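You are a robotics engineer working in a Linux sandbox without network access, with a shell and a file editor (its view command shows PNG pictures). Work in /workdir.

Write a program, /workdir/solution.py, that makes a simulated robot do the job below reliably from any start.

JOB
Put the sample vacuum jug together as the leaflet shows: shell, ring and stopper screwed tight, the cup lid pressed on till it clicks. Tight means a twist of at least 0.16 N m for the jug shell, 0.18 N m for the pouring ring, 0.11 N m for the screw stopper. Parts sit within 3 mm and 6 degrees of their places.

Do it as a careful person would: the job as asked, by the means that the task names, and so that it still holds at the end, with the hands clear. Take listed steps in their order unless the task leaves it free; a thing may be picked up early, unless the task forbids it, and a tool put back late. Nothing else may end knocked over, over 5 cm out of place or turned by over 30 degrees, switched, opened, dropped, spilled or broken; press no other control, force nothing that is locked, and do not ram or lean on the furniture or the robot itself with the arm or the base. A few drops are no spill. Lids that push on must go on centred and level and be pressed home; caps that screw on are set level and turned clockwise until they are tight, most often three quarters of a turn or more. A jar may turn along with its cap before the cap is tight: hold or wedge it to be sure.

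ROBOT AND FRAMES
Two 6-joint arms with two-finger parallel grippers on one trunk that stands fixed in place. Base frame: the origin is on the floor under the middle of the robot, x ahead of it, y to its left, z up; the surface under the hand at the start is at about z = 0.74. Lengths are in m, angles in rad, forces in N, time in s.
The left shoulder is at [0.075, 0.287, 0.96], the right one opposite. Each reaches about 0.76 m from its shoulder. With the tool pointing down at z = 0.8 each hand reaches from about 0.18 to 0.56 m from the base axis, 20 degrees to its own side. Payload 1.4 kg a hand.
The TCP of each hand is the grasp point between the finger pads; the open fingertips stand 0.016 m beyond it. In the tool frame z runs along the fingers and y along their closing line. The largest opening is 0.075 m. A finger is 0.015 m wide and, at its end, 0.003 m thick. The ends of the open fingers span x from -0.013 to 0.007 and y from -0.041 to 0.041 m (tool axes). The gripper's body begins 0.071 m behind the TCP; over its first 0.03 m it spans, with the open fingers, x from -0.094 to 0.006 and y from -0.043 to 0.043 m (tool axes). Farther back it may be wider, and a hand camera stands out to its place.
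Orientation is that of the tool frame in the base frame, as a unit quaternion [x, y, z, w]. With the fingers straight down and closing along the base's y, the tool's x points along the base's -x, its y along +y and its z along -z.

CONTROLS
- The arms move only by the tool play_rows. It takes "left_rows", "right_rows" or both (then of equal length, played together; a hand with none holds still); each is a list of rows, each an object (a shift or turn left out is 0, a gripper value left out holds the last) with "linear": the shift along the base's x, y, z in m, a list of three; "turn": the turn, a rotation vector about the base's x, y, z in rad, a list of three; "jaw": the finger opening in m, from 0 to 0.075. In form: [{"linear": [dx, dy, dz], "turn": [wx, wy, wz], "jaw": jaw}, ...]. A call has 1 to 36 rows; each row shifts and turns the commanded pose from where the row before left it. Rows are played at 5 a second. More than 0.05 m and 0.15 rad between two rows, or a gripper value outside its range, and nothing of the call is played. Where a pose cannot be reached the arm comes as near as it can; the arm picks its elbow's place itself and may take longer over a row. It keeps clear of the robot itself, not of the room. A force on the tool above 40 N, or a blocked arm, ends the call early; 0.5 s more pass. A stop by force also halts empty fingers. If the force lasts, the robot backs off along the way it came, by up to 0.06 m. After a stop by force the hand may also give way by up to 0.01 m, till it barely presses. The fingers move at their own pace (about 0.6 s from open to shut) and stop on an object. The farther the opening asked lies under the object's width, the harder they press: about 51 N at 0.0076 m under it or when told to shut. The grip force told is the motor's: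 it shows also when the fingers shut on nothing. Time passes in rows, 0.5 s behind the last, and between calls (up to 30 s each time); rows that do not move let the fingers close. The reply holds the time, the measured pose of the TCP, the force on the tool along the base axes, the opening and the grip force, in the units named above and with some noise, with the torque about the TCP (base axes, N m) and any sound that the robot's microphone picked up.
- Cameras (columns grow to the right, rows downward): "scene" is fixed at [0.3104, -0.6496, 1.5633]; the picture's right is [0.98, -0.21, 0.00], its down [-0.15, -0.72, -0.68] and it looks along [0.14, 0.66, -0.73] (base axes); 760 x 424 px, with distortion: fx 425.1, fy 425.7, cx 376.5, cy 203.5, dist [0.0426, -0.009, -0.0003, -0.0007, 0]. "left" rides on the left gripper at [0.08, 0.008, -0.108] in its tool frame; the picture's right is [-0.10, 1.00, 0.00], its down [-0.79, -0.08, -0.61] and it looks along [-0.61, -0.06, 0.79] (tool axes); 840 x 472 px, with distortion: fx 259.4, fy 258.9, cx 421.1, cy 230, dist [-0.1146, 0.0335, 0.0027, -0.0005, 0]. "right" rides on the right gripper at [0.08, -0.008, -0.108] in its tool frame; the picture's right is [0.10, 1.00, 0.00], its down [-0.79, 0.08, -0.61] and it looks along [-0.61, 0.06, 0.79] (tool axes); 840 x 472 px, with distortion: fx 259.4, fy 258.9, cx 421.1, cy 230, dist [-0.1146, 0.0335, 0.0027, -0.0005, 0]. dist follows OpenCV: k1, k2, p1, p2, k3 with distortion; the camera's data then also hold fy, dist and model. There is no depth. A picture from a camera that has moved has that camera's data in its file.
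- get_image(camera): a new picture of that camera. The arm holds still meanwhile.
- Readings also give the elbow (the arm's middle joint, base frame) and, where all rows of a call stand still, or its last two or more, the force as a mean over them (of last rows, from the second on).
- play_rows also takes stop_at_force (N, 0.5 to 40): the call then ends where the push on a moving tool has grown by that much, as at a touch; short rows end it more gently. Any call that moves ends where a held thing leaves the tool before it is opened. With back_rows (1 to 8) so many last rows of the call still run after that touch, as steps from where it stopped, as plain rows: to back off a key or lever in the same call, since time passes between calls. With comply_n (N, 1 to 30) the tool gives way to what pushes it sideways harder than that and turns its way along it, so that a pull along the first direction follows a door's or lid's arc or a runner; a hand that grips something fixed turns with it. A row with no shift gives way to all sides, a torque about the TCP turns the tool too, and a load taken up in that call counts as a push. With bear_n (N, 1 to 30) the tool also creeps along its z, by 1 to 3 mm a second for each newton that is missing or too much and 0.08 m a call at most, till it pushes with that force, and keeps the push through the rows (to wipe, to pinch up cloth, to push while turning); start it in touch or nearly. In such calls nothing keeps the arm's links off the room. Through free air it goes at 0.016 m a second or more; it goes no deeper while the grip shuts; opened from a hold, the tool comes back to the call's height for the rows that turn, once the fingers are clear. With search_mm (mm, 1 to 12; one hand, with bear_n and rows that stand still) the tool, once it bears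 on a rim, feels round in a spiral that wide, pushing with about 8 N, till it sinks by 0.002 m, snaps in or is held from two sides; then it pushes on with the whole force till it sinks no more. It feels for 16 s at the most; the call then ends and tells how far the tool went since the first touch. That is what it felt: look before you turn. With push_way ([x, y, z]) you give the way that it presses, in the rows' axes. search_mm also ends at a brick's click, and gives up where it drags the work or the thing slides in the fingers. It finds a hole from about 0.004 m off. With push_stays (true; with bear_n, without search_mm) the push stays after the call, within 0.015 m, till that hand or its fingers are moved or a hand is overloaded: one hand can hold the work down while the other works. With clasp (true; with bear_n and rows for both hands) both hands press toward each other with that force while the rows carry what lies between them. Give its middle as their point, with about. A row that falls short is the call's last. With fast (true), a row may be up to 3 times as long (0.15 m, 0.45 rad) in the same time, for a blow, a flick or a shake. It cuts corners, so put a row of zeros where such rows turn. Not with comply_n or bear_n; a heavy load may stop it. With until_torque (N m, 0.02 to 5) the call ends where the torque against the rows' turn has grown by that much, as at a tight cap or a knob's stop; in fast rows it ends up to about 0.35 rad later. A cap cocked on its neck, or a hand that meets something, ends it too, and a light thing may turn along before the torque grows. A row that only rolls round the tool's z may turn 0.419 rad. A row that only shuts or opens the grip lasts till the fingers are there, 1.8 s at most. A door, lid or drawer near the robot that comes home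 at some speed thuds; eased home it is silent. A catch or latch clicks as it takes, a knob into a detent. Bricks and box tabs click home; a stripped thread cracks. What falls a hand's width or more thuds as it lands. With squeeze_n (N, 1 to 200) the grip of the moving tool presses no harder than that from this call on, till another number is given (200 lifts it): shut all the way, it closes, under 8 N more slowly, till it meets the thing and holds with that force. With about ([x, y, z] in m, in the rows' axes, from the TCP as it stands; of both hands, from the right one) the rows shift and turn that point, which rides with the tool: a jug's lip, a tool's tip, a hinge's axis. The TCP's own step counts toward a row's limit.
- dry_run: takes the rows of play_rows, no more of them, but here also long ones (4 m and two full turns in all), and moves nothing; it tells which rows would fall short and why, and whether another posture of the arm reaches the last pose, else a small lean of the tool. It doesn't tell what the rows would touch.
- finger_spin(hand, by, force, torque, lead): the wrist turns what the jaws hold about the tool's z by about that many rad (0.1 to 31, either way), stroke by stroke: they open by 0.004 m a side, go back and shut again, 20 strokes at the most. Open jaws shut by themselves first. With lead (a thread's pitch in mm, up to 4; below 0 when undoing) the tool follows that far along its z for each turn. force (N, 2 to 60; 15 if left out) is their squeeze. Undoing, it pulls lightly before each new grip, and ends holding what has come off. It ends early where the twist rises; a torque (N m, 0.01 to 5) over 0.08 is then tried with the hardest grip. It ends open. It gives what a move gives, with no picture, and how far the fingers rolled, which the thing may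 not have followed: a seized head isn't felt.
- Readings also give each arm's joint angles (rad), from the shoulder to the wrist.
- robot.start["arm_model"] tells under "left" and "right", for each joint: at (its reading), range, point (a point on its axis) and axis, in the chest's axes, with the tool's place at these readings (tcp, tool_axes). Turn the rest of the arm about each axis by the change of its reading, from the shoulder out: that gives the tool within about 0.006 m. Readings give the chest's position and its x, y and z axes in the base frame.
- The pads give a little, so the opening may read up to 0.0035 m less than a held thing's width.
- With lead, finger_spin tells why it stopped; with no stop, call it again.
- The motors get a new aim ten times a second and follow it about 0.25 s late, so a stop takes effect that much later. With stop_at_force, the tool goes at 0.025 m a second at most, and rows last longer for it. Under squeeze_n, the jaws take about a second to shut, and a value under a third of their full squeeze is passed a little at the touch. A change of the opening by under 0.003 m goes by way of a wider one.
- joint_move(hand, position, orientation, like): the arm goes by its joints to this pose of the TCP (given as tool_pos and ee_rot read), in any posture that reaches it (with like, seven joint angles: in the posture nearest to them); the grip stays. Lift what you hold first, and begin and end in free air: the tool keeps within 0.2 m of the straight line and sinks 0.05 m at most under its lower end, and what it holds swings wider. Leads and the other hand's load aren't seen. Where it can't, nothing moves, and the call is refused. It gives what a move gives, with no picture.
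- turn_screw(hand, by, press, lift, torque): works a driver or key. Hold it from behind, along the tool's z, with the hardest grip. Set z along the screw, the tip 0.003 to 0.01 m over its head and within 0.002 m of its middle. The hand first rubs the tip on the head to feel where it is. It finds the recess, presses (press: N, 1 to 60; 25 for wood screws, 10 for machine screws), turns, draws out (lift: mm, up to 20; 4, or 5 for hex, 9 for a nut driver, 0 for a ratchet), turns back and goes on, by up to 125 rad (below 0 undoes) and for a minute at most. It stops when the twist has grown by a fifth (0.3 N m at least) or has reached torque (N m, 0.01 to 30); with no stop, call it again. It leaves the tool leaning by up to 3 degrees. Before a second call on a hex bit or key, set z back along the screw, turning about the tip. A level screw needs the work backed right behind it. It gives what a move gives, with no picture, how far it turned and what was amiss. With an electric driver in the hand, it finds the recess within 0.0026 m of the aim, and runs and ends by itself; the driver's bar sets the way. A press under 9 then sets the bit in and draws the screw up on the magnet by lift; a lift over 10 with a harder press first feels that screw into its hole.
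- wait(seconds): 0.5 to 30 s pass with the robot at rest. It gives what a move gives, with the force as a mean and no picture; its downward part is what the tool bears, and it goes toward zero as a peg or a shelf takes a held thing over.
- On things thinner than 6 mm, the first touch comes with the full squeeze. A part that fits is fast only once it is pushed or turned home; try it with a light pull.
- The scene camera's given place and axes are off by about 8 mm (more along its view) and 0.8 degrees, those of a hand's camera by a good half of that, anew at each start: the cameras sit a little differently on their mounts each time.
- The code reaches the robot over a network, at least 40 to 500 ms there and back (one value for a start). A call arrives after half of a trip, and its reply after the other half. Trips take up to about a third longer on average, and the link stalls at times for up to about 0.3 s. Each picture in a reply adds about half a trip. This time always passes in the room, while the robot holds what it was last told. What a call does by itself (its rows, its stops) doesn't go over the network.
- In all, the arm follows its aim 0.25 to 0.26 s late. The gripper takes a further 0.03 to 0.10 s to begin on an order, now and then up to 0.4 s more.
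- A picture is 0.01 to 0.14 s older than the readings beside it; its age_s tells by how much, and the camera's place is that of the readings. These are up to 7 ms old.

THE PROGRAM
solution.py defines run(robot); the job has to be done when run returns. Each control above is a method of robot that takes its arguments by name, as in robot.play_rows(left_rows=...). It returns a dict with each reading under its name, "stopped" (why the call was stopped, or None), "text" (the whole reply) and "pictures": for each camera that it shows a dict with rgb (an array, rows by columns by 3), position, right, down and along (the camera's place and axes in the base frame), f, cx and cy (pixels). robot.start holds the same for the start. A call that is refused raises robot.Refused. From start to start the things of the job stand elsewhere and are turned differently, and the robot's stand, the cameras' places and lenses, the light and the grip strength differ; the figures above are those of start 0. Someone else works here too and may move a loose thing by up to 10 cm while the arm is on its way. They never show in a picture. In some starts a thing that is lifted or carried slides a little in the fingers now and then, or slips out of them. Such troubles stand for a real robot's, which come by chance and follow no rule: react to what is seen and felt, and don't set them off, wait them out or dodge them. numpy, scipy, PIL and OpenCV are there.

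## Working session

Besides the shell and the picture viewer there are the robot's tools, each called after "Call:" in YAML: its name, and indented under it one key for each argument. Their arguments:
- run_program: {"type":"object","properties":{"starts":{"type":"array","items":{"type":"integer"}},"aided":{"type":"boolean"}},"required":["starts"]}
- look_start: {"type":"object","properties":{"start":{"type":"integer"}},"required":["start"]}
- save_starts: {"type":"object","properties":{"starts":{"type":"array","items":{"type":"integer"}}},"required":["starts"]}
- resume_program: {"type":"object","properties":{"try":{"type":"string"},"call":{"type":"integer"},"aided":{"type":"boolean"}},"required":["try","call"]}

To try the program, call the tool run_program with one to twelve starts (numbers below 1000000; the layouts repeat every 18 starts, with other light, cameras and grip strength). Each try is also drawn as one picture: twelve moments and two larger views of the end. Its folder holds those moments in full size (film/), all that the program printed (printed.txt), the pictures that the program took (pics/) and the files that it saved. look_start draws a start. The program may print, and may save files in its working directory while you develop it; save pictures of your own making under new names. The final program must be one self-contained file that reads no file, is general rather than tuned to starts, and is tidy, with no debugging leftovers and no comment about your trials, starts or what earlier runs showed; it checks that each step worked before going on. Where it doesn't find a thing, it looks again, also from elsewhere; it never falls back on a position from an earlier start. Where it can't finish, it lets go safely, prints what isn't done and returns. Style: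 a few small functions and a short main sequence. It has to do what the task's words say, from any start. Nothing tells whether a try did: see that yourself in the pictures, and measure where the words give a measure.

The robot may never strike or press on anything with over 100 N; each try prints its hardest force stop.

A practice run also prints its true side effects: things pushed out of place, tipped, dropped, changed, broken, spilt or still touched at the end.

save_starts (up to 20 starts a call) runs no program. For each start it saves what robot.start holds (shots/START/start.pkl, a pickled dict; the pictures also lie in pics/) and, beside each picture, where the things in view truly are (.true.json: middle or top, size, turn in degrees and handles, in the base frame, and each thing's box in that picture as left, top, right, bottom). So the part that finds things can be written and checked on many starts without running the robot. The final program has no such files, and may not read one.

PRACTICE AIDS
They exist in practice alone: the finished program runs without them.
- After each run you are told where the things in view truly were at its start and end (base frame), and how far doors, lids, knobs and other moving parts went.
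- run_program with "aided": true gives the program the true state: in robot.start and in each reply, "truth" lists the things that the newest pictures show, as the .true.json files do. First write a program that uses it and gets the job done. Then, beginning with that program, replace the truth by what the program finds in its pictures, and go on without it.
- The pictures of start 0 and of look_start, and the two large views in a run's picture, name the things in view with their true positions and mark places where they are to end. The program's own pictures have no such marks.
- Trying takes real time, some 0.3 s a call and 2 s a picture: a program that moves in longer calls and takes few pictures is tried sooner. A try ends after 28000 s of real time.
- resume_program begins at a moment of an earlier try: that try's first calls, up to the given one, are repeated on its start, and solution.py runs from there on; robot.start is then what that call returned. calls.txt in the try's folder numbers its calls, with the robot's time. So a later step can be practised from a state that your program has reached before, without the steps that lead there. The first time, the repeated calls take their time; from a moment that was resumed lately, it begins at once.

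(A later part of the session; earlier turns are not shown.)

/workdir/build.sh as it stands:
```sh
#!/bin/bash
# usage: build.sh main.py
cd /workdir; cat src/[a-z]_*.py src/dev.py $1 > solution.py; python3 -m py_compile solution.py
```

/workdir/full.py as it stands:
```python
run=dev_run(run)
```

```bash
cd /workdir && cat src/d_arm.py src/f_plan.py
```

```text
# ---------------------------------------------------------------- one arm

def balls(places, radius):
    return np.c_[np.array(list(places), float), np.full(len(places), radius)] * MM


# The arm as balls (x, y, z, radius), in the frames of its links.
FINGER_BALLS = np.vstack([balls([(x, 1.5, z) for x, z in ((5, 14), (0, 14), (-5, 14), (5, 7), (-3, 5), (-11, 6))], 1.8),
                          balls([(x, 3.2, z) for x, z in ((3.5, -2), (-6, -3), (-15, -3), (3.5, -11), (-9, -12), (-23, -12))], 3.5),
                          balls([(x, 7, -25) for x in (1, -14, -30)], 6.5), balls([(x, 10, -40) for x in (-2, -22, -42)], 10),
                          balls([(x, 14, -60) for x in (-4, -30, -55, -80)], 14)])
GRIPPER_BALLS = np.vstack([balls(list(itertools.product((-10, -44, -78), (-34, 0, 34), [-82])), 21),
                           balls([(-44, 0, z) for z in (-110, -140, -170, -195)], 36),
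                           balls([(x, 0, -119) for x in (0, 20, 40, 60)], 11)])
CAMERA_BALLS = balls([(0, 0, -12)], 21)
WRIST_BALLS = balls([(-58, 0, 0), (-78, 0, 0), (-45, 0, -40)], 42)
LINK_BALLS = balls([(0, 0, z) for z in range(0, 260, 42)], 48)
COLUMN_BALLS = balls([(0, 0, z) for z in range(760, 980, 40)], 60)
STIFFNESS = np.array([80, 80, 80, 10, 10, 10])  # of the joints, N m / rad


class Arm:
    """One arm. Poses are true ones: the calibrated errors of its readings are allowed for."""

    def __init__(self, robot, name):
        self.robot, self.name, self.side = robot, name, SIDE[name]
        self.read(robot.start)
        self.command, self.trim = self.reading, np.zeros(6)
        self.held, self.grip, self.gain, self.heard = None, None, np.ones(3), ""
        self.given_mount = self.seen_mount = inverse(self.reading) @ camera_pose(robot.start["pictures"][name])
        self.set_errors(np.zeros(len(ARM_DOUBT)))

    def set_errors(self, errors):
        home = np.array([0, 0.4, 1.8, 0.94, np.pi / 2, 0])
        self.errors = errors
        tilted = nudged(np.eye(4), np.r_[0, 0, 0, errors[15:] + FOOT_TILT, 0])
        self.foot = shift(*(errors[6:9] + (links(self.side, home)[-1] - tilted @ links(self.side, home + errors[:6] + sag(home))[-1])[:3, 3])) @ tilted
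        self.mount = nudged(np.eye(4), errors[9:15]) @ self.seen_mount

    def read(self, reply):
        self.reply = reply
        self.reading = shift(*reply[self.name + "_tool_pos"])
        rough = links(self.side, np.delete(reply[self.name + "_joint angles"], 2))[-1]
        self.reading[:3, :3] = rough[:3, :3]
        self.q = joints_for(self.side, self.reading)
        self.width = reply[self.name + "_width"]
        self.force = np.array(reply.get(self.name + "_mean force") or reply[self.name + "_contact_force"]) #D
        self.moment = np.array(reply[self.name + "_moment"])

    def tool_at(self, q):
        return self.foot @ links(self.side, q + self.errors[:6] + sag(q))[-1]

    @property
    def tool(self):
        return self.tool_at(self.q)

    def joints(self, tool):
        q = joints_for(self.side, inverse(self.foot) @ tool) - self.errors[:6]
        return q - sag(q)

    def slack(self, tool):
        """How far (rad) the arm is from its joint limits and from being straight; below zero out of reach."""
        q = self.joints(tool)
        true = q + self.errors[:6]
        return min((np.minimum(q, true) - JOINT_LOW).min(), (JOINT_HIGH - np.maximum(q, true)).min(), (q[2] - FOREARM_BEND - 0.18) / 2)

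    def body(self, q, width):
        """The arm at joint angles q as three sets of balls: its gripper, its wrist and forearm, and the rest."""
        shoulder, elbow, _, hand, tool = (self.foot @ link for link in links(self.side, q + self.errors[:6] + sag(q)))
        fingers = [(FINGER_BALLS + (0, width / 2, 0, 0)) * (1, side, 1, 1) for side in (1, -1)]
        gripper, camera, wrist, forearm, upper_arm, column = (np.c_[carry(frame, group[:, :3]), group[:, 3]] for frame, group in (
            (tool, np.vstack([*fingers, GRIPPER_BALLS])), (tool @ self.given_mount, CAMERA_BALLS), (hand, WRIST_BALLS),
            (elbow, LINK_BALLS), (shoulder, LINK_BALLS), (shift(0.06, 0.3 * self.side), COLUMN_BALLS)))
        return np.vstack([gripper, camera]), np.vstack([wrist, forearm]), np.vstack([upper_arm, column])

    def play(self, commands, jaw=None, rest=0):
        """Plays commanded poses as rows, then some rows at rest."""
        rows = []
        for command in commands:
            step, self.command = gap(self.command, command), command
            rows.append({"linear": step[:3].tolist(), "turn": step[3:].tolist()})
        rows += [{} for _ in range(rest)]
        if jaw is not None:
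            rows[0]["jaw"] = float(np.clip(jaw, 0, 0.075))
        for first in range(0, len(rows), 36):
            self.read(self.robot.play_rows(**{self.name + "_rows": rows[first:first + 36]}))
            self.heard += str(self.reply.get("heard") or "")
            if self.reply.get("heard"): log("HEARD", self.reply["heard"]) #D
            if self.held:
                self.held.pose = self.tool @ self.grip
            if self.reply["stopped"]:
                self.command, self.trim = self.reading, np.zeros(6)
                raise Trouble(f"the {self.name} arm was stopped: {self.reply['stopped']}")

    def swing(self, waypoints, pace=1.0, **options):
        """Goes through the joint angles in waypoints on straight lines in joint space."""
        commands, q = [], joints_for(self.side, self.command)
        for goal in waypoints:
            fine = [links(self.side, q + (goal - q) * f)[-1] for f in np.linspace(0, 1, 9)]
            steps = np.array([gap(a, b) for a, b in zip(fine, fine[1:])])
            size = max(np.linalg.norm(steps[:, :3], axis=1).max() / 0.042, np.linalg.norm(steps[:, 3:], axis=1).max() / 0.13)
            commands += [links(self.side, q + (goal - q) * f)[-1] for f in np.linspace(0, 1, int(8 * size / pace) + 2)[1:]]
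            commands.append(commands[-1])
            q = goal
        self.trim = np.zeros(6)
        self.play(commands, **options)

    def aim(self, tool, press=0.0):
        """The command that, with the trim found so far, holds the tool pose and presses down by some newtons."""
        q = self.joints(nudged(tool, self.trim))
        levers = np.array([links(self.side, q + step)[-1][2, 3] - links(self.side, q - step)[-1][2, 3] for step in np.eye(6) * 1e-4]) / 2e-4
        return links(self.side, q - press * levers / STIFFNESS)[-1]

    def glide(self, tool, step=0.02, press=0.0, **options):
        """Goes straight to the tool pose."""
        move = gap(self.command, self.aim(tool, press))
        count = 1 + int(max(np.linalg.norm(move[:3]) / step, np.linalg.norm(move[3:]) / 0.1))
        self.play([nudged(self.command, move * (i + 1) / count) for i in range(count)], **options)

    def miss(self, tool, point):
        """The step still to go to the tool pose, for a point in the tool's frame."""
        return gap(self.tool @ shift(*point), tool @ shift(*point))

    def servo(self, tool, point, tolerance, limit=0.02):
        """Goes to the tool pose and trims the command, by limit at most, until the point is there; returns the miss."""
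        bounds = self.trim + np.outer([-1, 1], np.repeat([limit, limit / 0.2], 3))
        for attempt in range(13):
            self.glide(tool)
            miss = self.miss(tool, point)
            crooked = np.linalg.norm(miss[3:]) > 0.5 * DEG and attempt < 4
            if np.linalg.norm(miss[:3]) < tolerance * (1 + attempt / 8) and not crooked or attempt == 12:
                return miss
            twist = miss[3:] * crooked
            self.trim = np.clip(self.trim + 0.65 * np.r_[miss[:3] - np.cross(twist, tool[:3, :3] @ point), twist], *bounds)

    def look(self):
        return View(self, self.robot.get_image(camera=self.name)["pictures"][self.name])


# ---------------------------------------------------------------- planning

# Where a part can be held: the width there, its middle's distance from the axis, and the heights for the fingertips (mm).
GRIPS = {"base": [(4.5, 44.6, 12.5, 14)], "cushion": [(58, 0, 2.5, 5)], "liner": [(34.5, 0, 137, 148)], "seal": [(45, 0, 3, 5)],
         "shell": [(51.5, 0, 146, 156)], "handle": [(62, 0, 1, 6)], "ring": [(59, 0, 7, 13), (44, 0, 22.5, 23)],
         "stopper": [(37.5, 0, 32.5, 36)], "cup": [(54, 0, 15, 26)]}
PAD = np.array([0, 0, 10 * MM])  # the middle of the fingertips in the tool frame
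HOVER = 0.05
Grasp = collections.namedtuple("Grasp", "arm grip width")  # grip: the part's pose in the tool frame
Way = collections.namedtuple("Way", "cost grasp goal")


def raised(pose, height):
    return shift(z=height) @ pose


def backed(tool, distance):
    return tool @ shift(z=-distance)


def spun(pose, count=24):
    return np.array([pose @ turn(2, angle) for angle in np.linspace(0, 2 * np.pi, count, endpoint=False)])


def opening(width, room=0.012):
    return min(width + 2 * room, 0.075)


def grip_on(yaw, tilt, aside, height):
    """The grip on an upright part, with the fingers turned by yaw and leaning by tilt, their ends at height."""
    height = height + 5.5 * MM * abs(np.cos(tilt)) + 7 * MM * abs(np.sin(tilt))
    return inverse(turn(2, yaw) @ shift(0, aside, height) @ turn(1, np.pi - tilt) @ shift(*-PAD))


def round_grip(part):
    """A random grip across the part's axis, the width between the fingers, and how poor a hold it is."""
    tilt, shallow = RANDOM.choice([RANDOM.uniform(-110, 110), RANDOM.uniform(0, 45)]) * DEG, RANDOM.uniform()
    row = RANDOM.integers(len(GRIPS[part.name]))
    width, aside, low, high = np.array(GRIPS[part.name][row]) * MM
    grip = grip_on(RANDOM.uniform(-np.pi, np.pi), tilt, aside * RANDOM.choice([-1, 1]), low + shallow * (high - low))
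    return grip, width, ((tilt - 15 * DEG) / (35 * DEG)) ** 2 + shallow + 2 * row


def bow_grip(pose):
    """The same for the bow of the handle that lies at pose; the fingers mostly close level."""
    i, shallow, slant = RANDOM.integers(len(BOW) - 1), RANDOM.uniform(), RANDOM.uniform(-70, 70) * DEG
    roll = RANDOM.normal() * RANDOM.choice([0.08, 0.7])
    along = unit(BOW[i + 1] - BOW[i]) * RANDOM.choice([-1, 1])
    across = unit(np.cross(pose[2, :3], along))
    frame = shift(*(BOW[i] + RANDOM.uniform(0.3, 1) * (BOW[i + 1] - BOW[i])))
    frame[:3, :3] = np.c_[-along, across, np.cross(across, along)]
    tool = (frame @ turn(0, roll) @ shift(z=(11 - 7 * shallow) * MM) @ turn(1, slant)
            @ shift(np.clip(slant / 0.3, -1, 1) * 6.5 * MM, 0, -15.3 * MM))
    return inverse(tool), 2 * BOW_RADIUS, 0.5 + 0.5 * i + shallow + abs(slant) + abs(roll)


def strain(arm, tool, height=0.0):
    """How awkward a tool pose is for the arm; infinite if it, or the way to it from height above, is out of reach."""
    slack, q = arm.slack(tool), arm.joints(tool)
    if slack < 0.07 or height and min(arm.slack(raised(tool, height + 0.015)), arm.slack(backed(tool, HOVER))) < 0.03:
        return np.inf
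    return 0.03 / slack ** 1.5 + 0.25 * q[5] ** 2 + (q[4] - np.pi / 2) ** 2


def crowding(leeway):
    return np.inf if leeway < 2 * MM else (max(0.016 - leeway, 0) / 0.005) ** 2


def apart(some, others):
    return (cdist(some[:, :3], others[:, :3]) - some[:, 3:] - others[:, 3]).min()


class Bench:
    """The arms and what is known of the things around them."""

    def __init__(self, robot):
        self.robot, self.arms = robot, [Arm(robot, name) for name in SIDE]
        self.board, self.parts = None, {}
        self.jug, self.fastened = [], []

    @property
    def things(self):
        return [self.board, *self.parts.values()]

    def other(self, arm):
        return self.arms[arm is self.arms[0]]

    def distances(self, arm, q, width, held=None, grip=None):
        """How far the arm at joint angles q, with what it holds, is from each thing, the ground and the robot."""
        gripper, forearm, rest = arm.body(q, width)
        if held:
            skin = carry(arm.tool_at(q) @ grip, held.skin)
            gripper = np.vstack([gripper, np.c_[skin, np.zeros(len(skin))]])
        moving, other = np.vstack([gripper, forearm]), self.other(arm)
        return {**{thing: (thing.distance(moving[:, :3]) - moving[:, 3]).min() for thing in self.things if thing is not held},
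                "ground": (self.board.ground(moving[:, :3]) - moving[:, 3]).min(),
                "robot": min(apart(gripper, rest), apart(moving, np.vstack(other.body(other.q, other.width))) - 0.01)}

    def clearance(self, arm, q, width, held=None, grip=None):
        return min(self.distances(arm, q, width, held, grip).values())

    def leeway(self, grasp, part, pose, height, room):
        """The room to spare when the fingers come to the part at pose, open by room a side, and lift it by height."""
        arm, grip, width = grasp
        tool, lying, least = pose @ inverse(grip), part.pose, np.inf
        part.pose = pose
        close = ["ground", part, *(thing for thing in self.jug if np.linalg.norm((thing.pose - pose)[:2, 3]) < 0.01)]
        for way, held in [(backed(tool, d), None) for d in (0, 0.012, 0.028, HOVER)] + [(raised(tool, h), part) for h in np.arange(height, 0, -0.025)]:
            distances = self.distances(arm, arm.joints(way), opening(width, room))
            least = min(least, *(distance for thing, distance in distances.items() if thing not in close or distance < 0 and thing is not held))
            if least < 0:
                break
        part.pose = lying
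        return least

    def grasps(self, part, pose, count):
        """Of some random grasps, those that are in reach at pose, with their cost."""
        for _ in range(count):
            grip, width, cost = bow_grip(pose) if part.name == "handle" and RANDOM.uniform() < 0.7 else round_grip(part)
            tool = pose @ inverse(grip)
            for arm in self.arms if tool[2, 2] < -0.2 else ():
                effort = strain(arm, tool, HOVER)
                if effort < np.inf:
                    yield cost + effort, Grasp(arm, grip, width)

    def plan(self, part, pose, goals, height=HOVER, counts=(2000, 6000, 30000), limit=np.inf, onward=lambda index: 0):
        """The cheapest way, if any costs less than limit, to take the part from pose to one of the goals.

        The goal is entered from height above, and onward tells the cost of going on from it. More and more
        grasps are tried until one is good.
        """
        best = Way(limit, None, None)
        for count in counts:
            tried = 0
            for start, grasp in sorted(self.grasps(part, pose, count), key=lambda option: option[0]):
                if start >= best.cost or tried > count ** 0.5:
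                    break
                ends = [strain(grasp.arm, goal @ inverse(grasp.grip), height) for goal in goals] if len(goals) < 30 else [0]
                if start + min(ends) < best.cost and (start := start + crowding(self.leeway(grasp, part, pose, HOVER, 0.012))) < best.cost:
                    tried += 1
                    for end, index in sorted((strain(grasp.arm, goal @ inverse(grasp.grip), height), i) for i, goal in enumerate(goals)):
                        cost = start + end
                        if cost < best.cost and (cost := cost + crowding(self.leeway(grasp, part, goals[index], height, 0.006))) < best.cost:
                            best = min(best, Way(cost + onward(index), grasp, goals[index]), key=lambda way: way.cost)
            if len(counts) > 1: log("plan", part.name, count, tried, round(best.cost, 2)) #D
            if best.cost < 3:
                break
        return best

    def move_jug(self, member, pose):
        """Notes that one part of the jug stands at pose; the others go along."""
        step = shift(*(pose - member.pose)[:3, 3])
        for thing in self.jug:
            thing.pose = pose if thing is member else step @ thing.pose

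    def free_spots(self, part, count):
        """Places for the part on the table, well apart, that are clear and handy for both arms; the best comes first."""
        spots = np.array(list(itertools.product(np.arange(0.26, 0.56, 0.01), np.arange(-0.4, 0.6, 0.01), [0])))
        spots[:, 2] = self.board.floor(spots)
        others = np.vstack([piece for thing in self.things if thing is not part for piece in thing.pieces()] + [[(0.16, y, 0) for y in spots[:100, 1]]])
        room = cdist(spots[:, :2], others[:, :2]).min(1) - part.spread
        reach = cdist(spots[:, :2], [(0.06, 0.3), (0.06, -0.3)])
        cost = np.where(room > 0.008, reach.max(1) + 4 * np.maximum(0.28 - reach.min(1), 0) + 3 * np.maximum(0.055 - room, 0), np.inf)
        best = []
        while len(best) < count and cost.min() < np.inf:
            best.append(spots[cost.argmin()])
            cost[np.linalg.norm(spots - best[-1], axis=1) < 0.1] = np.inf
        return best

    def travel(self, arm, goal, jaw=None):
        """Takes the arm through free air to the joint angles goal."""
        def clearance(q):
            return self.clearance(arm, q, max(arm.width, jaw or 0), arm.held, arm.grip)

        def free(a, b):
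            count = int(np.abs(b - a).max() / 0.04) + 2
            return all(clearance(q) > min(0.02, *(room + 0.04 * np.abs(q - end).max() for end, room in ends))
                       for q in RANDOM.permutation(np.linspace(a, b, count)[1:-1]))

        def ways():
            yield [] if free(start, goal) else None
            outward, inward = [], []
            for spread in np.linspace(0.15, 0.7, 500):
                via = start + (goal - start) * RANDOM.uniform() + spread * RANDOM.normal((0, -0.4, -0.6, 0, 0, 0))
                if arm.slack(arm.tool_at(via)) > 0.05 and np.allclose(arm.joints(arm.tool_at(via)), via, atol=0.01) and clearance(via) > 0.03:
                    out, back = free(start, via), free(via, goal)
                    outward, inward = outward + [via] * out, inward + [via] * back
                    yield [via] if out and back else None
                    yield from ([via, end] for end in inward[-6:] if out and free(via, end))
                    yield from ([first, via] for first in outward[-6:] if back and free(first, via))

        start = arm.q
        ends = [(end, clearance(end) - 0.002) for end in (start, goal)]
        way = next((way for way in ways() if way is not None), None)
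        if way is None:
            raise Trouble("no free way for the arm")
        arm.swing([*way, goal], pace=0.6 if arm.held else 1.0, jaw=jaw)
```

```bash
cd /workdir && cat src/c_vision.py src/e_find.py
```

```text
# ---------------------------------------------------------------- seeing

# One finger in the tool frame (mm, y from its pad outwards): its pointed end and its root.
FINGER = [np.array(piece) * MM for piece in (
    [(7, 0, 15.3), (-6, 0, 15.3), (7, 2.5, 15.3), (-6, 2.5, 15.3), (7, 0, -12), (7, 7, -12), (-27, 0, -12), (-20, 7, -12)],
    [(7, 0, -12), (7, 7, -12), (-27, 0, -12), (-20, 7, -12), (7, 23, -50), (7, 25, -71), (7, 3, -71), (-66, 3, -63), (-45, 24, -71)])]
FINGER_EDGE = np.array([(-39.9, 0.5, -28.3), (-6.7, -0.5, 14.3), (5.9, -0.2, 15.1), (6.7, 2.5, 14.8), (7.2, 7, -12.7), (7.5, 22.4, -50.2)]) * MM
PALM = np.array(list(itertools.product((8, -94), (-50, 50), (-63, -100)))) * MM


def sample(image, pixels):
    flat = pixels.reshape(-1, 2).astype(np.float32)
    rows = np.resize(flat, (len(flat) // 4096 + 1, 4096 if len(flat) > 4095 else len(flat) + 1, 2))
    values = cv2.remap(image, rows, None, cv2.INTER_LINEAR, borderMode=cv2.BORDER_REPLICATE)
    return values.reshape(-1, *image.shape[2:])[:len(flat)].reshape(*pixels.shape[:-1], *image.shape[2:])


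def camera_pose(picture):
    pose = shift(*picture["position"])
    pose[:3, :3] = Rotation.from_matrix(np.array([picture[k] for k in ("right", "down", "along")]).T).as_matrix()
    return pose


class View:
    """One picture of a hand camera, with the joint angles at which it was taken."""

    def __init__(self, arm, picture):
        self.arm, self.rgb, self.width = arm, picture["rgb"], arm.width
        self.wobble, self.doubt = np.zeros(6), WOBBLE
        self.q = joints_for(arm.side, camera_pose(picture) @ inverse(arm.given_mount))
        self.focal = np.array([picture["f"], picture.get("fy", picture["f"])], np.float32)
        self.centre = np.array([picture["cx"] - 0.8, picture["cy"] - 1.0], np.float32)
        self.lens = [float(k) for k in picture.get("dist", np.zeros(4))[:4]]
        self.mask = self.gripper_mask()

    @property
    def pose(self):
        return nudged(self.arm.tool_at(self.q) @ self.arm.mount, self.wobble)

    def effect(self):
        """How the camera's pose changes with each of the arm's errors."""
        pose, errors, columns = self.pose, self.arm.errors, []
        for change in np.eye(len(errors)) * 1e-5:
            self.arm.set_errors(errors + change)
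            columns.append(gap(pose, self.pose) / 1e-5)
        self.arm.set_errors(errors)
        return np.array(columns).T

    def colours(self, blur):
        """The picture with its greys made neutral and of middle brightness."""
        return cv2.GaussianBlur((self.rgb * self.arm.gain).astype(np.float32), (0, 0), blur)

    def pixels(self, local):
        """Pixels of points in the camera's frame; far off the picture where they are not in front."""
        k1, k2, p1, p2 = self.lens
        depth = np.maximum(local[..., 2], 1e-3)
        x, y = np.clip(local[..., 0] / depth, -4, 4), np.clip(local[..., 1] / depth, -4, 4)
        r2 = x * x + y * y
        scale = 1 + r2 * (k1 + k2 * r2) + 2 * (p1 * y + p2 * x)
        return np.stack([x * scale + p2 * r2, y * scale + p1 * r2], -1) * self.focal + self.centre

    def project(self, points):
        return self.pixels(carry(inverse(self.pose).astype(points.dtype), points))

    def rays(self, pixels):
        """The directions in which the pixels look."""
        flat = (pixels - self.centre) / self.focal
        rays = np.c_[flat, np.ones(len(flat))]
        for _ in range(8):
            rays[:, :2] += 0.7 * (pixels - self.pixels(rays)) / self.focal
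        return rays @ self.pose[:3, :3].T

    def gripper_mask(self):
        mask = np.zeros(self.rgb.shape[:2], np.uint8)
        fingers = [(piece + (0, self.width / 2, 0)) * (1, side, 1) for piece in FINGER for side in (1, -1)]
        for corners in fingers + [PALM]:
            hull = cv2.convexHull(self.pixels(carry(inverse(self.arm.mount), corners)).round().astype(np.int32))
            cv2.fillConvexPoly(mask, hull, 1)
        mask[[0, -1]] = mask[:, [0, -1]] = 1
        return cv2.dilate(mask, cv2.getStructuringElement(cv2.MORPH_ELLIPSE, (7, 7)))

    def uncovered(self, things):
        """One where the picture shows neither the gripper nor any of the things, else zero."""
        mask = self.mask.copy()
        for piece in (piece for thing in things for piece in thing.pieces()):
            cv2.fillConvexPoly(mask, cv2.convexHull(self.project(piece).round().astype(np.int32)), 1)
        return (cv2.dilate(mask, np.ones((7, 7))) == 0).astype(np.float32)

    def shows(self, pixels):
        return sample(self.mask, pixels) == 0

    def outline(self, thing, pose, others=(), spacing=3):
        """Outline of the thing at pose, without what the gripper or the others hide."""
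        eye = self.pose[:3, 3]
        step = max(1.5 * MM, spacing * np.linalg.norm(eye - pose[:3, 3]) / self.focal[0])
        points, tangents = thing.outline(eye, step, pose)
        seen = self.shows(self.project(points))
        for other in dict.fromkeys(others):
            if other is not thing and seen.any():
                seen[seen] = ~other.hides(points[seen] + MM * unit(eye - points[seen]), eye)
        return points[seen], tangents[seen]

    def edges(self, points, tangents, reach):
        """The strongest edges across each outline point: offsets (px), strengths (0 to 1) and px per m."""
        back = inverse(self.pose)
        local = carry(back, points)
        at = self.pixels(local)
        along = unit(self.pixels(local + 1e-4 * tangents @ back[:3, :3].T) - at)
        across = along[:, ::-1] * (1, -1)
        gain = np.stack([((self.pixels(local + 1e-5 * axis) - at) * across).sum(1) / 1e-5 for axis in back[:3, :3].T], 1)
        steps = np.arange(-reach - 1, reach + 1.1, 0.5)
        line = at[:, None] + steps[:, None] * across[:, None]
        light = (self.colours(0.6) / 128) ** 2
        light = np.mean([sample(light, line + k * along[:, None]) for k in (-1, 0, 1)], 0)
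        slope = np.linalg.norm(light[:, 2:] - light[:, :-2], axis=2)
        before, peak, after = slope[:, :-2], slope[:, 1:-1], slope[:, 2:]
        offsets = steps[2:-2] + np.clip(0.25 * (before - after) / np.minimum(before - 2 * peak + after, -1e-9), -0.5, 0.5)
        contrast = 64 * peak / np.sqrt(light[:, 2:-2].mean(2) + 0.02)
        contrast *= (peak >= before) & (peak > after) & self.shows(line[:, 2:-2])
        best = np.argsort(-contrast, 1)[:, :6]
        return np.take_along_axis(offsets, best, 1), np.clip((np.take_along_axis(contrast, best, 1) - 4) / 14, 0, 1), gain

    def edge_distances(self):
        """For each of eight directions, how far (in quarter pixels) each pixel is from an edge that runs that way."""
        image = np.sqrt(self.colours(0.9) + 8) * 100
        slopes = [cv2.Sobel(image, -1, *way) for way in ((1, 0), (0, 1))]
        strongest = np.hypot(*slopes).argmax(2)[..., None]
        dx, dy = (np.take_along_axis(slope, strongest, 2)[..., 0] for slope in slopes)
        grain = np.median(np.hypot(dx, dy))
        edges = cv2.Canny(dx.astype(np.int16), dy.astype(np.int16), 30 + 2 * grain, 60 + 3 * grain, L2gradient=True) * (self.mask == 0) > 0
        way = np.arctan2(dx, -dy) * (8 / np.pi)
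        return np.array([np.minimum(4 * cv2.distanceTransform((~edges | (np.abs((way - i + 4) % 8 - 4) > 0.9)).astype(np.uint8), cv2.DIST_L2, 3), 255)
                         for i in range(8)]).astype(np.uint8)


def colour_match(rgb, colour):
    """From 0 to 1: how well balanced pixels match a named colour."""
    r, g, b = np.moveaxis(rgb, -1, 0) + 6
    warm, yellow, bright = (r - g) / (r + g), (g - b) / (g + b), (r + g + b) / 3
    margins = {"teal": [(-warm - 0.06) / 0.08, (yellow + 0.13) / 0.04],
               "red": [(warm - 0.17) / 0.08, (warm - yellow - 0.05) / 0.08],
               "wood": [(warm - 0.04) / 0.04, (yellow - 0.1) / 0.06, (yellow - warm + 0.02) / 0.04],
               "black": [(115 - bright) / 30, (0.14 - np.abs(warm)) / 0.06],
               "grey": [(0.14 - np.abs(warm)) / 0.06, (0.16 - yellow) / 0.06]}[colour]
    return np.clip(np.min(margins, 0), 0, 1).astype(np.float32)


def settle(offsets, strengths, jacobian, prior, reach, tries=0):
    """The step that lays the outline points on edges; it is expected near prior, with a spread of one."""
    def weigh(moved, width):
        return strengths * np.exp(-0.5 * ((offsets - moved[:, None]) / width) ** 2)

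    def descend(step, widest):
        for width in np.repeat([w for w in (12, 8, 5, 3, 2, 1.3, 0.8) if w <= widest], 5):
            moved = jacobian @ step
            votes = weigh(moved, width)
            total = votes.sum(1)
            weight = total / (total + 0.15) / (2 * width) ** 2
            miss = (votes * offsets).sum(1) / (total + 1e-9) - moved
            normal = jacobian.T @ (jacobian * weight[:, None]) + np.eye(len(step))
            step = step + 1.4 * np.linalg.solve(normal, jacobian.T @ (weight * miss) + prior - step)
        return step

    def score(step, width):
        return np.log1p(weigh(jacobian @ step, width).sum(1) / 0.15).sum() / 4 - 0.5 * ((step - prior) ** 2).sum()

    seeds = sorted(prior + RANDOM.normal(size=(tries, len(prior))), key=lambda seed: -score(seed, 2.0))
    found = [descend(np.zeros(len(prior)), reach / 2)] + [descend(seed, 2) for seed in seeds[:5]]
    return max(found, key=lambda step: score(step, 0.8))


def rigid_jacobian(points, gain, origin):
    return np.c_[gain, np.cross(points - origin, gain)]


def doubt(shifts, turns, frame=np.eye(4), origin=None):
    """How far (mm, degrees) a pose at origin may be off along and about the axes of frame, as a matrix of steps."""
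    axes, lever = frame[:3, :3], np.zeros(3) if origin is None else origin - frame[:3, 3]
    return np.block([[axes, np.cross(axes.T, lever).T], [np.zeros((3, 3)), axes]]) * np.r_[np.ones(3) * shifts * MM, np.ones(3) * turns * DEG]


def adjust(views, doubts, reaches, others=(), arms=(), tries=0):
    """Moves the things in doubts, within their doubt, until their outlines match the views.

    Each view may wobble a little, and the errors of the arms that are given are fitted along.
    Returns, for each thing, the share of its outline that lies on edges.
    """
    things, starts = list(doubts), [thing.pose for thing in doubts]
    first_view = len(ARM_DOUBT) * len(arms)
    first_thing = first_view + 6 * len(views)
    state = np.concatenate([arm.errors / ARM_DOUBT for arm in arms] + [view.wobble / view.doubt for view in views] + [np.zeros(6 * len(things))])
    for reach in reaches:
        rows = []
        for i, view in enumerate(views):
            effect = view.effect() * ARM_DOUBT if arms else None
            for j, thing in enumerate(things):
                points, tangents = view.outline(thing, thing.pose, [*things, *others], 5 if arms else 3)
                if len(points) > 5:
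                    offsets, strengths, gain = view.edges(points, tangents, reach)
                    jacobian, camera = np.zeros((len(points), len(state))), -rigid_jacobian(points, gain, view.pose[:3, 3])
                    if arms:
                        jacobian[:, len(ARM_DOUBT) * arms.index(view.arm):][:, :len(ARM_DOUBT)] = camera @ effect
                    jacobian[:, first_view + 6 * i:][:, :6] = camera * view.doubt
                    jacobian[:, first_thing + 6 * j:][:, :6] = rigid_jacobian(points, gain, thing.pose[:3, 3]) @ doubts[thing]
                    rows.append((offsets, strengths, jacobian, np.full((len(points), 1), j)))
        if not rows:
            return dict.fromkeys(things, 0.0)
        offsets, strengths, jacobian, owners = (np.vstack(column) for column in zip(*rows))
        step = settle(offsets, strengths, jacobian, -state, reach, tries * (reach > 4))
        state = state + step
        for arm, errors in zip(arms, state[:first_view].reshape(-1, len(ARM_DOUBT))):
            arm.set_errors(errors * ARM_DOUBT)
        for view, wobble in zip(views, state[first_view:first_thing].reshape(-1, 6)):
            view.wobble = wobble * view.doubt
        for thing, start, change in zip(things, starts, state[first_thing:].reshape(-1, 6)):
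            thing.pose = nudged(start, doubts[thing] @ change)
    hits = (strengths * (np.abs(offsets - (jacobian @ step)[:, None]) < 1.0)).max(1)
    return {thing: hits[owners[:, 0] == j].sum() / ((owners == j).sum() + 10) for j, thing in enumerate(things)}


# ---------------------------------------------------------------- calibrating the arms

# Doubt in an arm's joint zeros, its foot's place, its camera's place and axes relative to the fingers, and its foot's tilt.
ARM_DOUBT = np.r_[np.array([0.6, 0.3, 0.25, 4, 4, 4]) * DEG, np.array([3, 3, 3, 0.3, 0.3, 0.3]) * MM, np.full(5, 0.3 * DEG)]
MOUNT_DOUBT = np.r_[np.array([3, 3, 8]) * MM, np.full(3, 0.3 * DEG)]
WOBBLE = np.r_[np.full(3, 0.4 * MM), np.full(3, 0.08 * DEG)]


def balance(arm, views):
    """Finds the gains that make the greys in the arm's pictures neutral and of middle brightness."""
    arm.gain = 128 / np.maximum(np.median([np.percentile(view.rgb[:300], 65, axis=(0, 1)) for view in views], 0), 20)


def fit_mount(arm, views):
    """Finds where the camera sits on the gripper from the edges of the fingers in its pictures."""
    lines = [(a * (1, side, 1), b * (1, side, 1)) for side in (1, -1)
             for a, b in itertools.pairwise(FINGER_EDGE + (0, views[0].width / 2, 0))]
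    points, tangents = np.array([(a + (b - a) * f, unit(b - a)) for a, b in lines
                                 for f in np.linspace(0.15, 0.85, 2 + int(np.linalg.norm(b - a) / 0.003))]).transpose(1, 0, 2)
    state = np.zeros(6)
    for view in views:
        view.mask[:] = 0
    for reach, tries in ((24, 600), (6, 0), (3, 0)):
        rows = []
        for view in views:
            tool, camera = arm.tool_at(view.q), view.pose
            offsets, strengths, gain = view.edges(carry(tool, points), tangents @ tool[:3, :3].T, reach)
            rows.append((offsets, strengths, -rigid_jacobian(carry(inverse(arm.mount), points), gain @ camera[:3, :3], 0) * MOUNT_DOUBT))
        state = state + settle(*(np.vstack(column) for column in zip(*rows)), -state, reach, tries)
        arm.mount = arm.seen_mount = arm.given_mount @ nudged(np.eye(4), state * MOUNT_DOUBT)
    for view in views:
        view.mask = view.gripper_mask()


def rough_calibration(views, arms):
    """First figures for the wrists' errors and the board's place, from where the wooden post shows."""
    sightings = []
    for view in views:
        wood = ((colour_match(view.colours(1.5), "wood") > 0.5) & (view.mask == 0)).astype(np.uint8)
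        count, labels, stats, middles = cv2.connectedComponentsWithStats(wood)
        for i in 1 + np.flatnonzero(stats[1:, 4] > 600):
            cut = view.mask[cv2.dilate((labels == i).astype(np.uint8), np.ones((5, 5))) > 0].any()
            sightings.append((view, middles[i], 12 if cut else 3))
    places = np.array(list(itertools.product(np.arange(0.2, 0.9, 0.01), np.arange(-0.7, 0.7, 0.01), [BOARD_Z + 0.045])))
    apart = np.array([np.linalg.norm(view.project(places) - middle, axis=1) for view, middle, _ in sightings]).reshape(-1, len(places))
    best = np.exp(-0.5 * (apart / 30) ** 2).sum(0).argmax()
    sightings = list(itertools.compress(sightings, apart[:, best] < 80))
    if len(sightings) < 4:
        raise Trouble("the work board is not in sight")

    def misses(x):
        for arm, errors in zip(arms, x[2:].reshape(2, 3)):
            arm.set_errors(np.r_[0, 0, 0, errors, np.zeros(11)])
        seen = np.ravel([(view.project(np.array([*x[:2], BOARD_Z + 0.045])) - middle) / doubt for view, middle, doubt in sightings])
        return np.r_[seen / (1 + seen ** 2 / 4) ** 0.25, x[2:] / (3 * DEG)]

    x = least_squares(misses, np.r_[places[best, :2], np.zeros(6)], x_scale=0.01).x
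    misses(x)
    return Board(shift(*(x[:2] - FIXTURES["post"]), BOARD_Z))


# ---------------------------------------------------------------- finding the parts

# Joint angles, the same for either arm, that hold the hand well above everything on the table.
SURVEY = np.array([(-0.54, 0.14, 1.52, 1.38, 1.52, -0.54), (-0.24, 0.45, 1.15, 1.13, 1.75, -0.77), (0.22, 0.62, 0.88, 1.35, 1.6, -0.6),
                   (0.65, 0.35, 1.25, 1.10, 1.80, 0.98), (0.92, 0.40, 1.28, 1.38, 1.60, -0.38), (0.42, 0.06, 1.68, 1.38, 1.25, 0.30),
                   (-0.05, -0.22, 1.75, 1.28, 1.19, -1.1)])
PARKED = np.array([-0.93, -0.07, 1.72, 1.30, 1.57, -0.42])
SIGHTS = unit(np.array([way for way in itertools.product(range(-3, 4), repeat=3) if np.abs(way).max() == 3], np.float32))


class Search:
    """Looks for one part in some views, among the things that are known; it rests lift above the table."""

    def __init__(self, part, views, known, lift):
        self.part, self.views, self.board, self.lift = part, views, known[0], lift
        self.skin = (part.skin - part.middle)[RANDOM.permutation(len(part.skin))[:150]].astype(np.float32)
        self.templates = np.array([self.template(sight) for sight in SIGHTS], np.float32)
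        self.edge_maps = [view.edge_distances() for view in views]
        self.free = [view.uncovered(known[1:]) for view in views]
        self.colour = [colour_match(view.colours(1.2), COLOURS[part.name]) for view in views]
        self.seeds = np.vstack([self.sightings(*maps, known) for maps in zip(views, self.edge_maps, self.colour)])

    def template(self, sight):
        """Outline points seen from one side, the same a little farther along the outline, and some surface points."""
        points, tangents = self.part.outline(self.part.middle + 0.33 * sight, self.part.radius / 8, np.eye(4))
        picks = np.linspace(0, len(points) - 1, 44).astype(int)
        return np.vstack([points[picks] - self.part.middle, (points + MM * tangents)[picks] - self.part.middle, self.skin[:12]])

    def sightings(self, view, edge_map, colour, known):
        """Places over the table at which the view may show an unexplained edge of the part."""
        rows, columns = np.nonzero((edge_map.min(0) == 0) & (cv2.dilate(colour, np.ones((3, 3))) * view.uncovered(known) > 0.5))
        rays, eye = view.rays(np.c_[columns, rows]), view.pose[:3, 3]
        heights = TABLE_Z + RANDOM.uniform(0, 0.01 + self.part.size * 1.4, len(rays))
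        places = eye + rays * ((heights - eye[2]) / np.minimum(rays[:, 2], -1e-3))[:, None]
        return places[self.board.on_table(places)]

    def scores(self, turns, middles, blur):
        """How well the part, turned and placed so, agrees with the edges and colours in the views."""
        closeness = np.exp(-0.5 * (np.arange(256) / 4 / blur) ** 2).astype(np.float32)
        total = weights = 0
        for view, edge_map, free, colour in zip(self.views, self.edge_maps, self.free, self.colour):
            camera = view.pose.astype(np.float32)
            sights = (((camera[:3, 3] - middles)[:, None] @ turns)[:, 0] @ SIGHTS.T).argmax(1)
            local = (middles - camera[:3, 3]) @ camera[:3, :3]
            pixels = view.pixels(self.templates[sights] @ (turns.transpose(0, 2, 1) @ camera[:3, :3]) + local[:, None])
            along = pixels[:, 44:88] - pixels[:, :44]
            way = np.rint(np.arctan2(along[..., 1], along[..., 0]) * (8 / np.pi)).astype(int)
            columns, rows = (np.clip(pixels[..., i] + 0.5, 0, free.shape[1 - i] - 1).astype(int) for i in (0, 1))
            at = rows[:, :44], columns[:, :44]
            agree = closeness[edge_map[(way % 8, *at)]] - 0.7 * closeness[edge_map[((way + 4) % 8, *at)]]
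            nearness = 1 / np.linalg.norm(local, axis=1)
            total = total + (agree * free[at]).mean(1) * (0.15 + colour[rows[:, 88:], columns[:, 88:]].mean(1)) * nearness
            weights = weights + free[at].mean(1) * nearness
        return total / (weights + 3)

    def guesses(self, turns, spin):
        """The best poses, well apart, in which the part could rest; turns are its likely attitudes, spin their doubt."""
        if not len(self.seeds):
            return []
        middles = RANDOM.choice(self.seeds, len(turns)) - turns.apply(RANDOM.choice(self.skin, len(turns)))
        for blur, count in ((5, 120), (4, 80), (3, 60), (2.5, 40), (2, 30), (1.5, 20), (1.5, 4)):
            points = self.skin @ turns.as_matrix().transpose(0, 2, 1) + middles[:, None]
            middles[:, 2] += (self.board.floor(points) - points[..., 2]).max(1) + self.lift
            order = np.argsort(-self.scores(turns.as_matrix().astype(np.float32), middles.astype(np.float32), blur))[:3000]
            kinds, best = np.c_[middles / 0.015, turns.apply(UP) / 0.4, turns.apply((self.part.middle[0] / 0.01, 0, 0))], []
            while len(order) and len(best) < count:
                best.append(order[0])
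                order = order[np.linalg.norm(kinds[order] - kinds[order[0]], axis=1) > 1]
            picks = np.repeat(best, 30)
            noise = RANDOM.normal(size=(len(picks), 6)) * RANDOM.uniform(0.3, 1, (len(picks), 1)) * (np.arange(len(picks)) % 30 > 0)[:, None] * blur
            middles, turns = middles[picks] + noise[:, :3] * 2 * MM, Rotation.from_rotvec(noise[:, 3:] * spin) * turns[picks]
        return [nudged(np.eye(4), np.r_[middle, way]) @ shift(*-self.part.middle) for middle, way in zip(middles[::30], turns[::30].as_rotvec())]


def attitudes(part, upright):
    """Random attitudes in which the part may rest, and the doubt in them."""
    if part.name == "handle":
        return Rotation.random(30000, RANDOM), np.full(3, 0.06)
    tips = RANDOM.choice([0] if upright else [np.pi / 2, np.pi / 2, np.pi * (part.name != "seal")], 5000 if upright else 15000)
    return Rotation.from_euler("ZY", np.c_[RANDOM.uniform(-np.pi, np.pi, len(tips)), tips]), np.array([0.02, 0.02, 0.06])


def colour_share(part, views):
    """How much of the part's place has its colour in the views."""
    shares = []
    for view in views:
        pixels = view.project(carry(part.pose, part.skin))
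        shares += list(colour_match(sample(view.colours(0.8), pixels[view.shows(pixels)]), COLOURS[part.name]))
    return np.sum(shares) / (len(shares) + 1)


def refit(part, views, others, reach=12, tilt=1.5):
    """Corrects the pose of a part at rest; returns how well it matches, from 0 to 1."""
    middle = shift(*carry(part.pose, part.middle))
    spin = tilt * (part.name == "handle" or 45 * DEG < lean(part.pose) < 135 * DEG) * 2
    spread = doubt(np.array([reach / 2.5, reach / 2.5, 2]), np.array([tilt, tilt, spin]), middle, part.pose[:3, 3])
    match = adjust(views, {part: spread}, (reach, 4, 2.5), others, tries=200)[part]
    return match * min(1, colour_share(part, views) / 0.5)


def come_to_rest(part, board):
    """Stands a part that is nearly upright, and clear of the board's edge, flat on what is under it."""
    inside = board.inside(part.pose[:3, 3])
    if lean(part.pose) < 5 * DEG and part.name != "handle" and not -part.radius - 2 * MM < inside < 2 * MM:
        middle = carry(part.pose, part.middle)
        part.pose = aligned(part.pose, UP)
        part.pose[:3, 3] = *middle[:2], board.floor(middle)


def best_fit(part, poses, views, others, tilt=6):
    """Sets the part to the pose, near one of the given ones, that best matches the nearest views; returns that match."""
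    found = [(0, part.pose)]
    for part.pose in poses:
        middle = carry(part.pose, part.middle[None])
        near = sorted((view for view in views if view.shows(view.project(middle))[0]), key=lambda view: np.linalg.norm(view.pose[:3, 3] - middle))
        found.append((refit(part, near[:7], others, 7, tilt), part.pose))
    log("  fit", part.name, np.round([m for m, _ in found[1:]], 2)) #D
    match, part.pose = max(found, key=lambda pair: pair[0])
    return match


def find(part, views, others, lift=0.0):
    """Searches the table for the part and sets its pose; returns how well it matches."""
    search = Search(part, views, others, lift)
    for upright in (True, False):
        earlier = [] if part.pose is None else [part.pose]
        match = best_fit(part, earlier + search.guesses(*attitudes(part, upright)), views, others)
        if match > 0.55:
            break
    return match
```

```bash
cd /workdir && cat smoke.py && ./build.sh full.py && python3 -m pyflakes solution.py 2>/dev/null | head
```

```text
# runs solution.py against a crude kinematic stand-in, only to catch crashes. usage: smoke.py RUN CALL
import sys,os,pickle,numpy as np,glob
sys.path.insert(0,'/workdir')
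os.makedirs('/tmp/smoke',exist_ok=True); os.chdir('/tmp/smoke')
import solution as S
from scipy.spatial.transform import Rotation
start,calls=pickle.load(open(f'/workdir/runs/{sys.argv[1]}/rec.pkl','rb'))
n=int(sys.argv[2]); last=start
for c in calls[:n]:
    if 'left_tool_pos' in c[2]: last=c[2]
pics=pickle.load(open('/workdir/shots/0/start.pkl','rb'))['pictures']
class Robot:
    Refused=type('Refused',(Exception,),{})
    def __init__(s):
        s.start=start; s.T={h:S.links(S.SIDE[h],np.delete(last[h+'_joint angles'],2))[-1] for h in S.SIDE}; s.w={h:last[h+'_width'] for h in S.SIDE}
        st=pickle.load(open('/workdir/shots/0/start.pkl','rb'))
        s.M={h:S.inverse(S.links(S.SIDE[h],np.delete(st[h+'_joint angles'],2))[-1])@S.camera_pose(pics[h]) for h in S.SIDE}
    def reply(s):
        r={'stopped':None,'text':'','clock':0}
        for h,T in s.T.items():
            r.update({h+'_tool_pos':T[:3,3].tolist(),h+'_joint angles':np.insert(S.joints_for(S.SIDE[h],T),2,0).tolist(),h+'_width':s.w[h],h+'_contact_force':[0,0,0],h+'_moment':[0,0,0],h+'_grasp_force':50})
        return r
    def play_rows(s,**k):
        for h in S.SIDE:
            rows=k.get(h+'_rows') or []
            assert len(rows)<=36
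            for r in rows:
                st=np.r_[r.get('linear',[0,0,0]),r.get('turn',[0,0,0])]
                assert np.linalg.norm(st[:3])<=0.05 and np.linalg.norm(st[3:])<=0.15,st
                s.T[h]=S.nudged(s.T[h],st.astype(float))
                if 'jaw' in r: s.w[h]=r['jaw'] or 0.04
        import json; json.dumps(k)
        return s.reply()
    def wait(s,seconds): return s.reply()
    def get_image(s,camera):
        p=dict(pics[camera]); p['rgb']=p['rgb']*0+100
        if camera!='scene':
            C=s.T[camera]@s.M[camera]; p.update(position=C[:3,3],right=C[:3,0],down=C[:3,1],along=C[:3,2])
        return {'pictures':{camera:p}}
S.adjust=lambda views,doubts,*a,**k:{t:0.6 for t in doubts}
S.colour_share=lambda *a:1
def gf(arm,part,width): arm.play([],jaw=width,rest=1); R.closed=R.calls
S.grasp_firmly=gf
R=Robot(); R.calls=0; R.closed=0
_rep=R.reply
def rep():
    r=_rep(); R.calls+=1
    if R.calls%90>70:
        for h in S.SIDE: r[h+'_moment']=[0,0,0.1+0.02*(R.calls%90-70)]
        r['text']='click'
    return r
R.reply=rep
S.run(R); out=open('out.txt').read().split('\n'); print(len(out)); print('\n'.join(l[:200] for l in out[-int(sys.argv[3]) if len(sys.argv)>3 else -6:]))
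```

Call:
run_program:
  starts: [2,3,7]
  aided: true

```text
start 2: the program ran to its end; ended at 1706 s after 1132 calls; force stops 0; side effects: none; picture: runs/014_start2/film.png
truly, at the start (base frame, m): rubber cushion middle [0.472, 0.086, 0.755], turned -90.0 degrees; silvered glass liner middle [0.583, 0.174, 0.829], turned -35.0 degrees; neck seal middle [0.281, -0.058, 0.746], turned -73.0 degrees; jug handle middle [0.605, -0.312, 0.763], turned 49.0 degrees; jug shell middle [0.402, 0.377, 0.829], turned 15.0 degrees; pouring ring middle [0.371, -0.336, 0.76], turned 179.0 degrees; screw stopper middle [0.496, -0.203, 0.772], turned -178.0 degrees; cup lid middle [0.552, -0.414, 0.766], turned 1.0 degrees; tea towel middle [0.323, -0.597, 0.78], its own corners [[0.295, -0.564, 0.745], [0.418, -0.642, 0.745], [0.387, -0.558, 0.745], [0.222, -0.571, 0.745]], 17% lying open; blue towel tub middle [0.34, -0.615, 0.767], turned -90.0 degrees; jug base middle [0.505, -0.08, 0.76], turned -90.0 degrees; grey work board middle [0.555, -0.08, 0.8], turned -90.0 degrees
truly, at the end (base frame, m): neck seal middle [0.225, -0.048, 0.746], turned -80.0 degrees; jug handle middle [0.287, 0.11, 0.851], turned 50.0 degrees; jug shell middle [0.269, 0.089, 0.834], turned 153.0 degrees; pouring ring middle [0.269, 0.089, 0.917], turned 79.0 degrees; cup lid middle [0.269, 0.089, 0.939], turned 91.0 degrees; tea towel middle [0.323, -0.597, 0.78], its own corners [[0.295, -0.564, 0.745], [0.418, -0.642, 0.745], [0.387, -0.558, 0.745], [0.222, -0.571, 0.745]], 17% lying open; blue towel tub middle [0.34, -0.615, 0.767], turned -90.0 degrees
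Trouble: the base does not stand flat.
Trouble: the base does not stand flat.
Trouble: the seal is not where it was.
Trouble: the shell does not come tight.
Trouble: the handle is not where it was.
Trouble: the ring does not sit on the jug.
The jug is put together.

start 3: the program ran to its end; ended at 451 s after 352 calls; force stops 0; side effects: vj cushion is still touched; vj base is still touched; picture: runs/014_start3/film.png
truly, at the start (base frame, m): rubber cushion middle [0.371, 0.208, 0.751], turned 79.0 degrees; silvered glass liner middle [0.537, 0.324, 0.829], turned 47.0 degrees; neck seal middle [0.548, 0.152, 0.755], turned 160.0 degrees; jug handle middle [0.524, -0.342, 0.763], turned -27.0 degrees; jug shell middle [0.364, 0.337, 0.83], turned -27.0 degrees; pouring ring middle [0.633, -0.065, 0.764], turned -15.0 degrees; screw stopper middle [0.217, -0.268, 0.763], turned 52.0 degrees; cup lid middle [0.303, -0.202, 0.757], turned 27.0 degrees; jug base middle [0.505, -0.03, 0.76], turned -90.0 degrees; grey work board middle [0.555, -0.03, 0.8], turned -90.0 degrees
truly, at the end (base frame, m): rubber cushion middle [0.268, 0.008, 0.754], turned 67.0 degrees; silvered glass liner middle [0.537, 0.324, 0.829], turned 47.0 degrees; neck seal middle [0.548, 0.152, 0.755], turned 160.0 degrees; jug handle middle [0.506, -0.367, 0.771], turned -53.0 degrees; jug shell middle [0.364, 0.337, 0.83], turned -27.0 degrees; pouring ring middle [0.633, -0.065, 0.764], turned -15.0 degrees; screw stopper middle [0.217, -0.268, 0.763], turned 52.0 degrees; cup lid middle [0.303, -0.202, 0.757], turned 27.0 degrees; jug base middle [0.268, 0.008, 0.751], turned -31.0 degrees; tea towel middle [0.323, -0.547, 0.78], its own corners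 [[0.295, -0.514, 0.745], [0.418, -0.592, 0.745], [0.387, -0.508, 0.745], [0.222, -0.521, 0.745]], 17% lying open; grey work board middle [0.555, -0.03, 0.8], turned -90.0 degrees; blue towel tub middle [0.34, -0.565, 0.767], turned -90.0 degrees
Trouble: the base does not stand flat.
Trouble: the base does not stand flat.
Trouble: the cushion does not go on.
EXC

start 7: the program ran to its end; ended at 1790 s after 1055 calls; force stops 0; side effects: none; picture: runs/014_start7/film.png
truly, at the start (base frame, m): rubber cushion middle [0.503, 0.443, 0.755], turned 50.0 degrees; silvered glass liner middle [0.604, 0.383, 0.829], turned -171.0 degrees; neck seal middle [0.52, -0.104, 0.755], turned 11.0 degrees; jug handle middle [0.63, -0.086, 0.763], turned 77.0 degrees; jug shell middle [0.47, 0.638, 0.833], turned -143.0 degrees; pouring ring middle [0.356, 0.331, 0.755], turned 169.0 degrees; screw stopper middle [0.383, 0.196, 0.763], turned 46.0 degrees; cup lid middle [0.476, 0.07, 0.766], turned 170.0 degrees; tea towel middle [0.373, -0.247, 0.78], its own corners [[0.345, -0.214, 0.745], [0.468, -0.292, 0.745], [0.437, -0.208, 0.745], [0.272, -0.221, 0.745]], 17% lying open; blue towel tub middle [0.39, -0.265, 0.767], turned -90.0 degrees; jug base middle [0.555, 0.27, 0.76], turned -90.0 degrees; grey work board middle [0.605, 0.27, 0.8], turned -90.0 degrees
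truly, at the end (base frame, m): jug handle middle [0.254, -0.019, 0.851], turned -115.0 degrees; jug shell middle [0.266, 0.007, 0.834], turned 167.0 degrees; pouring ring middle [0.266, 0.007, 0.917], turned 18.0 degrees; cup lid middle [0.266, 0.007, 0.939], turned 140.0 degrees; tea towel middle [0.373, -0.247, 0.78], its own corners [[0.345, -0.214, 0.745], [0.468, -0.292, 0.745], [0.437, -0.208, 0.745], [0.272, -0.221, 0.745]], 17% lying open; blue towel tub middle [0.39, -0.265, 0.767], turned -90.0 degrees
Trouble: the base does not stand flat.
Trouble: the base does not stand flat.
Trouble: the cup is not where it was.
The jug is put together.
```

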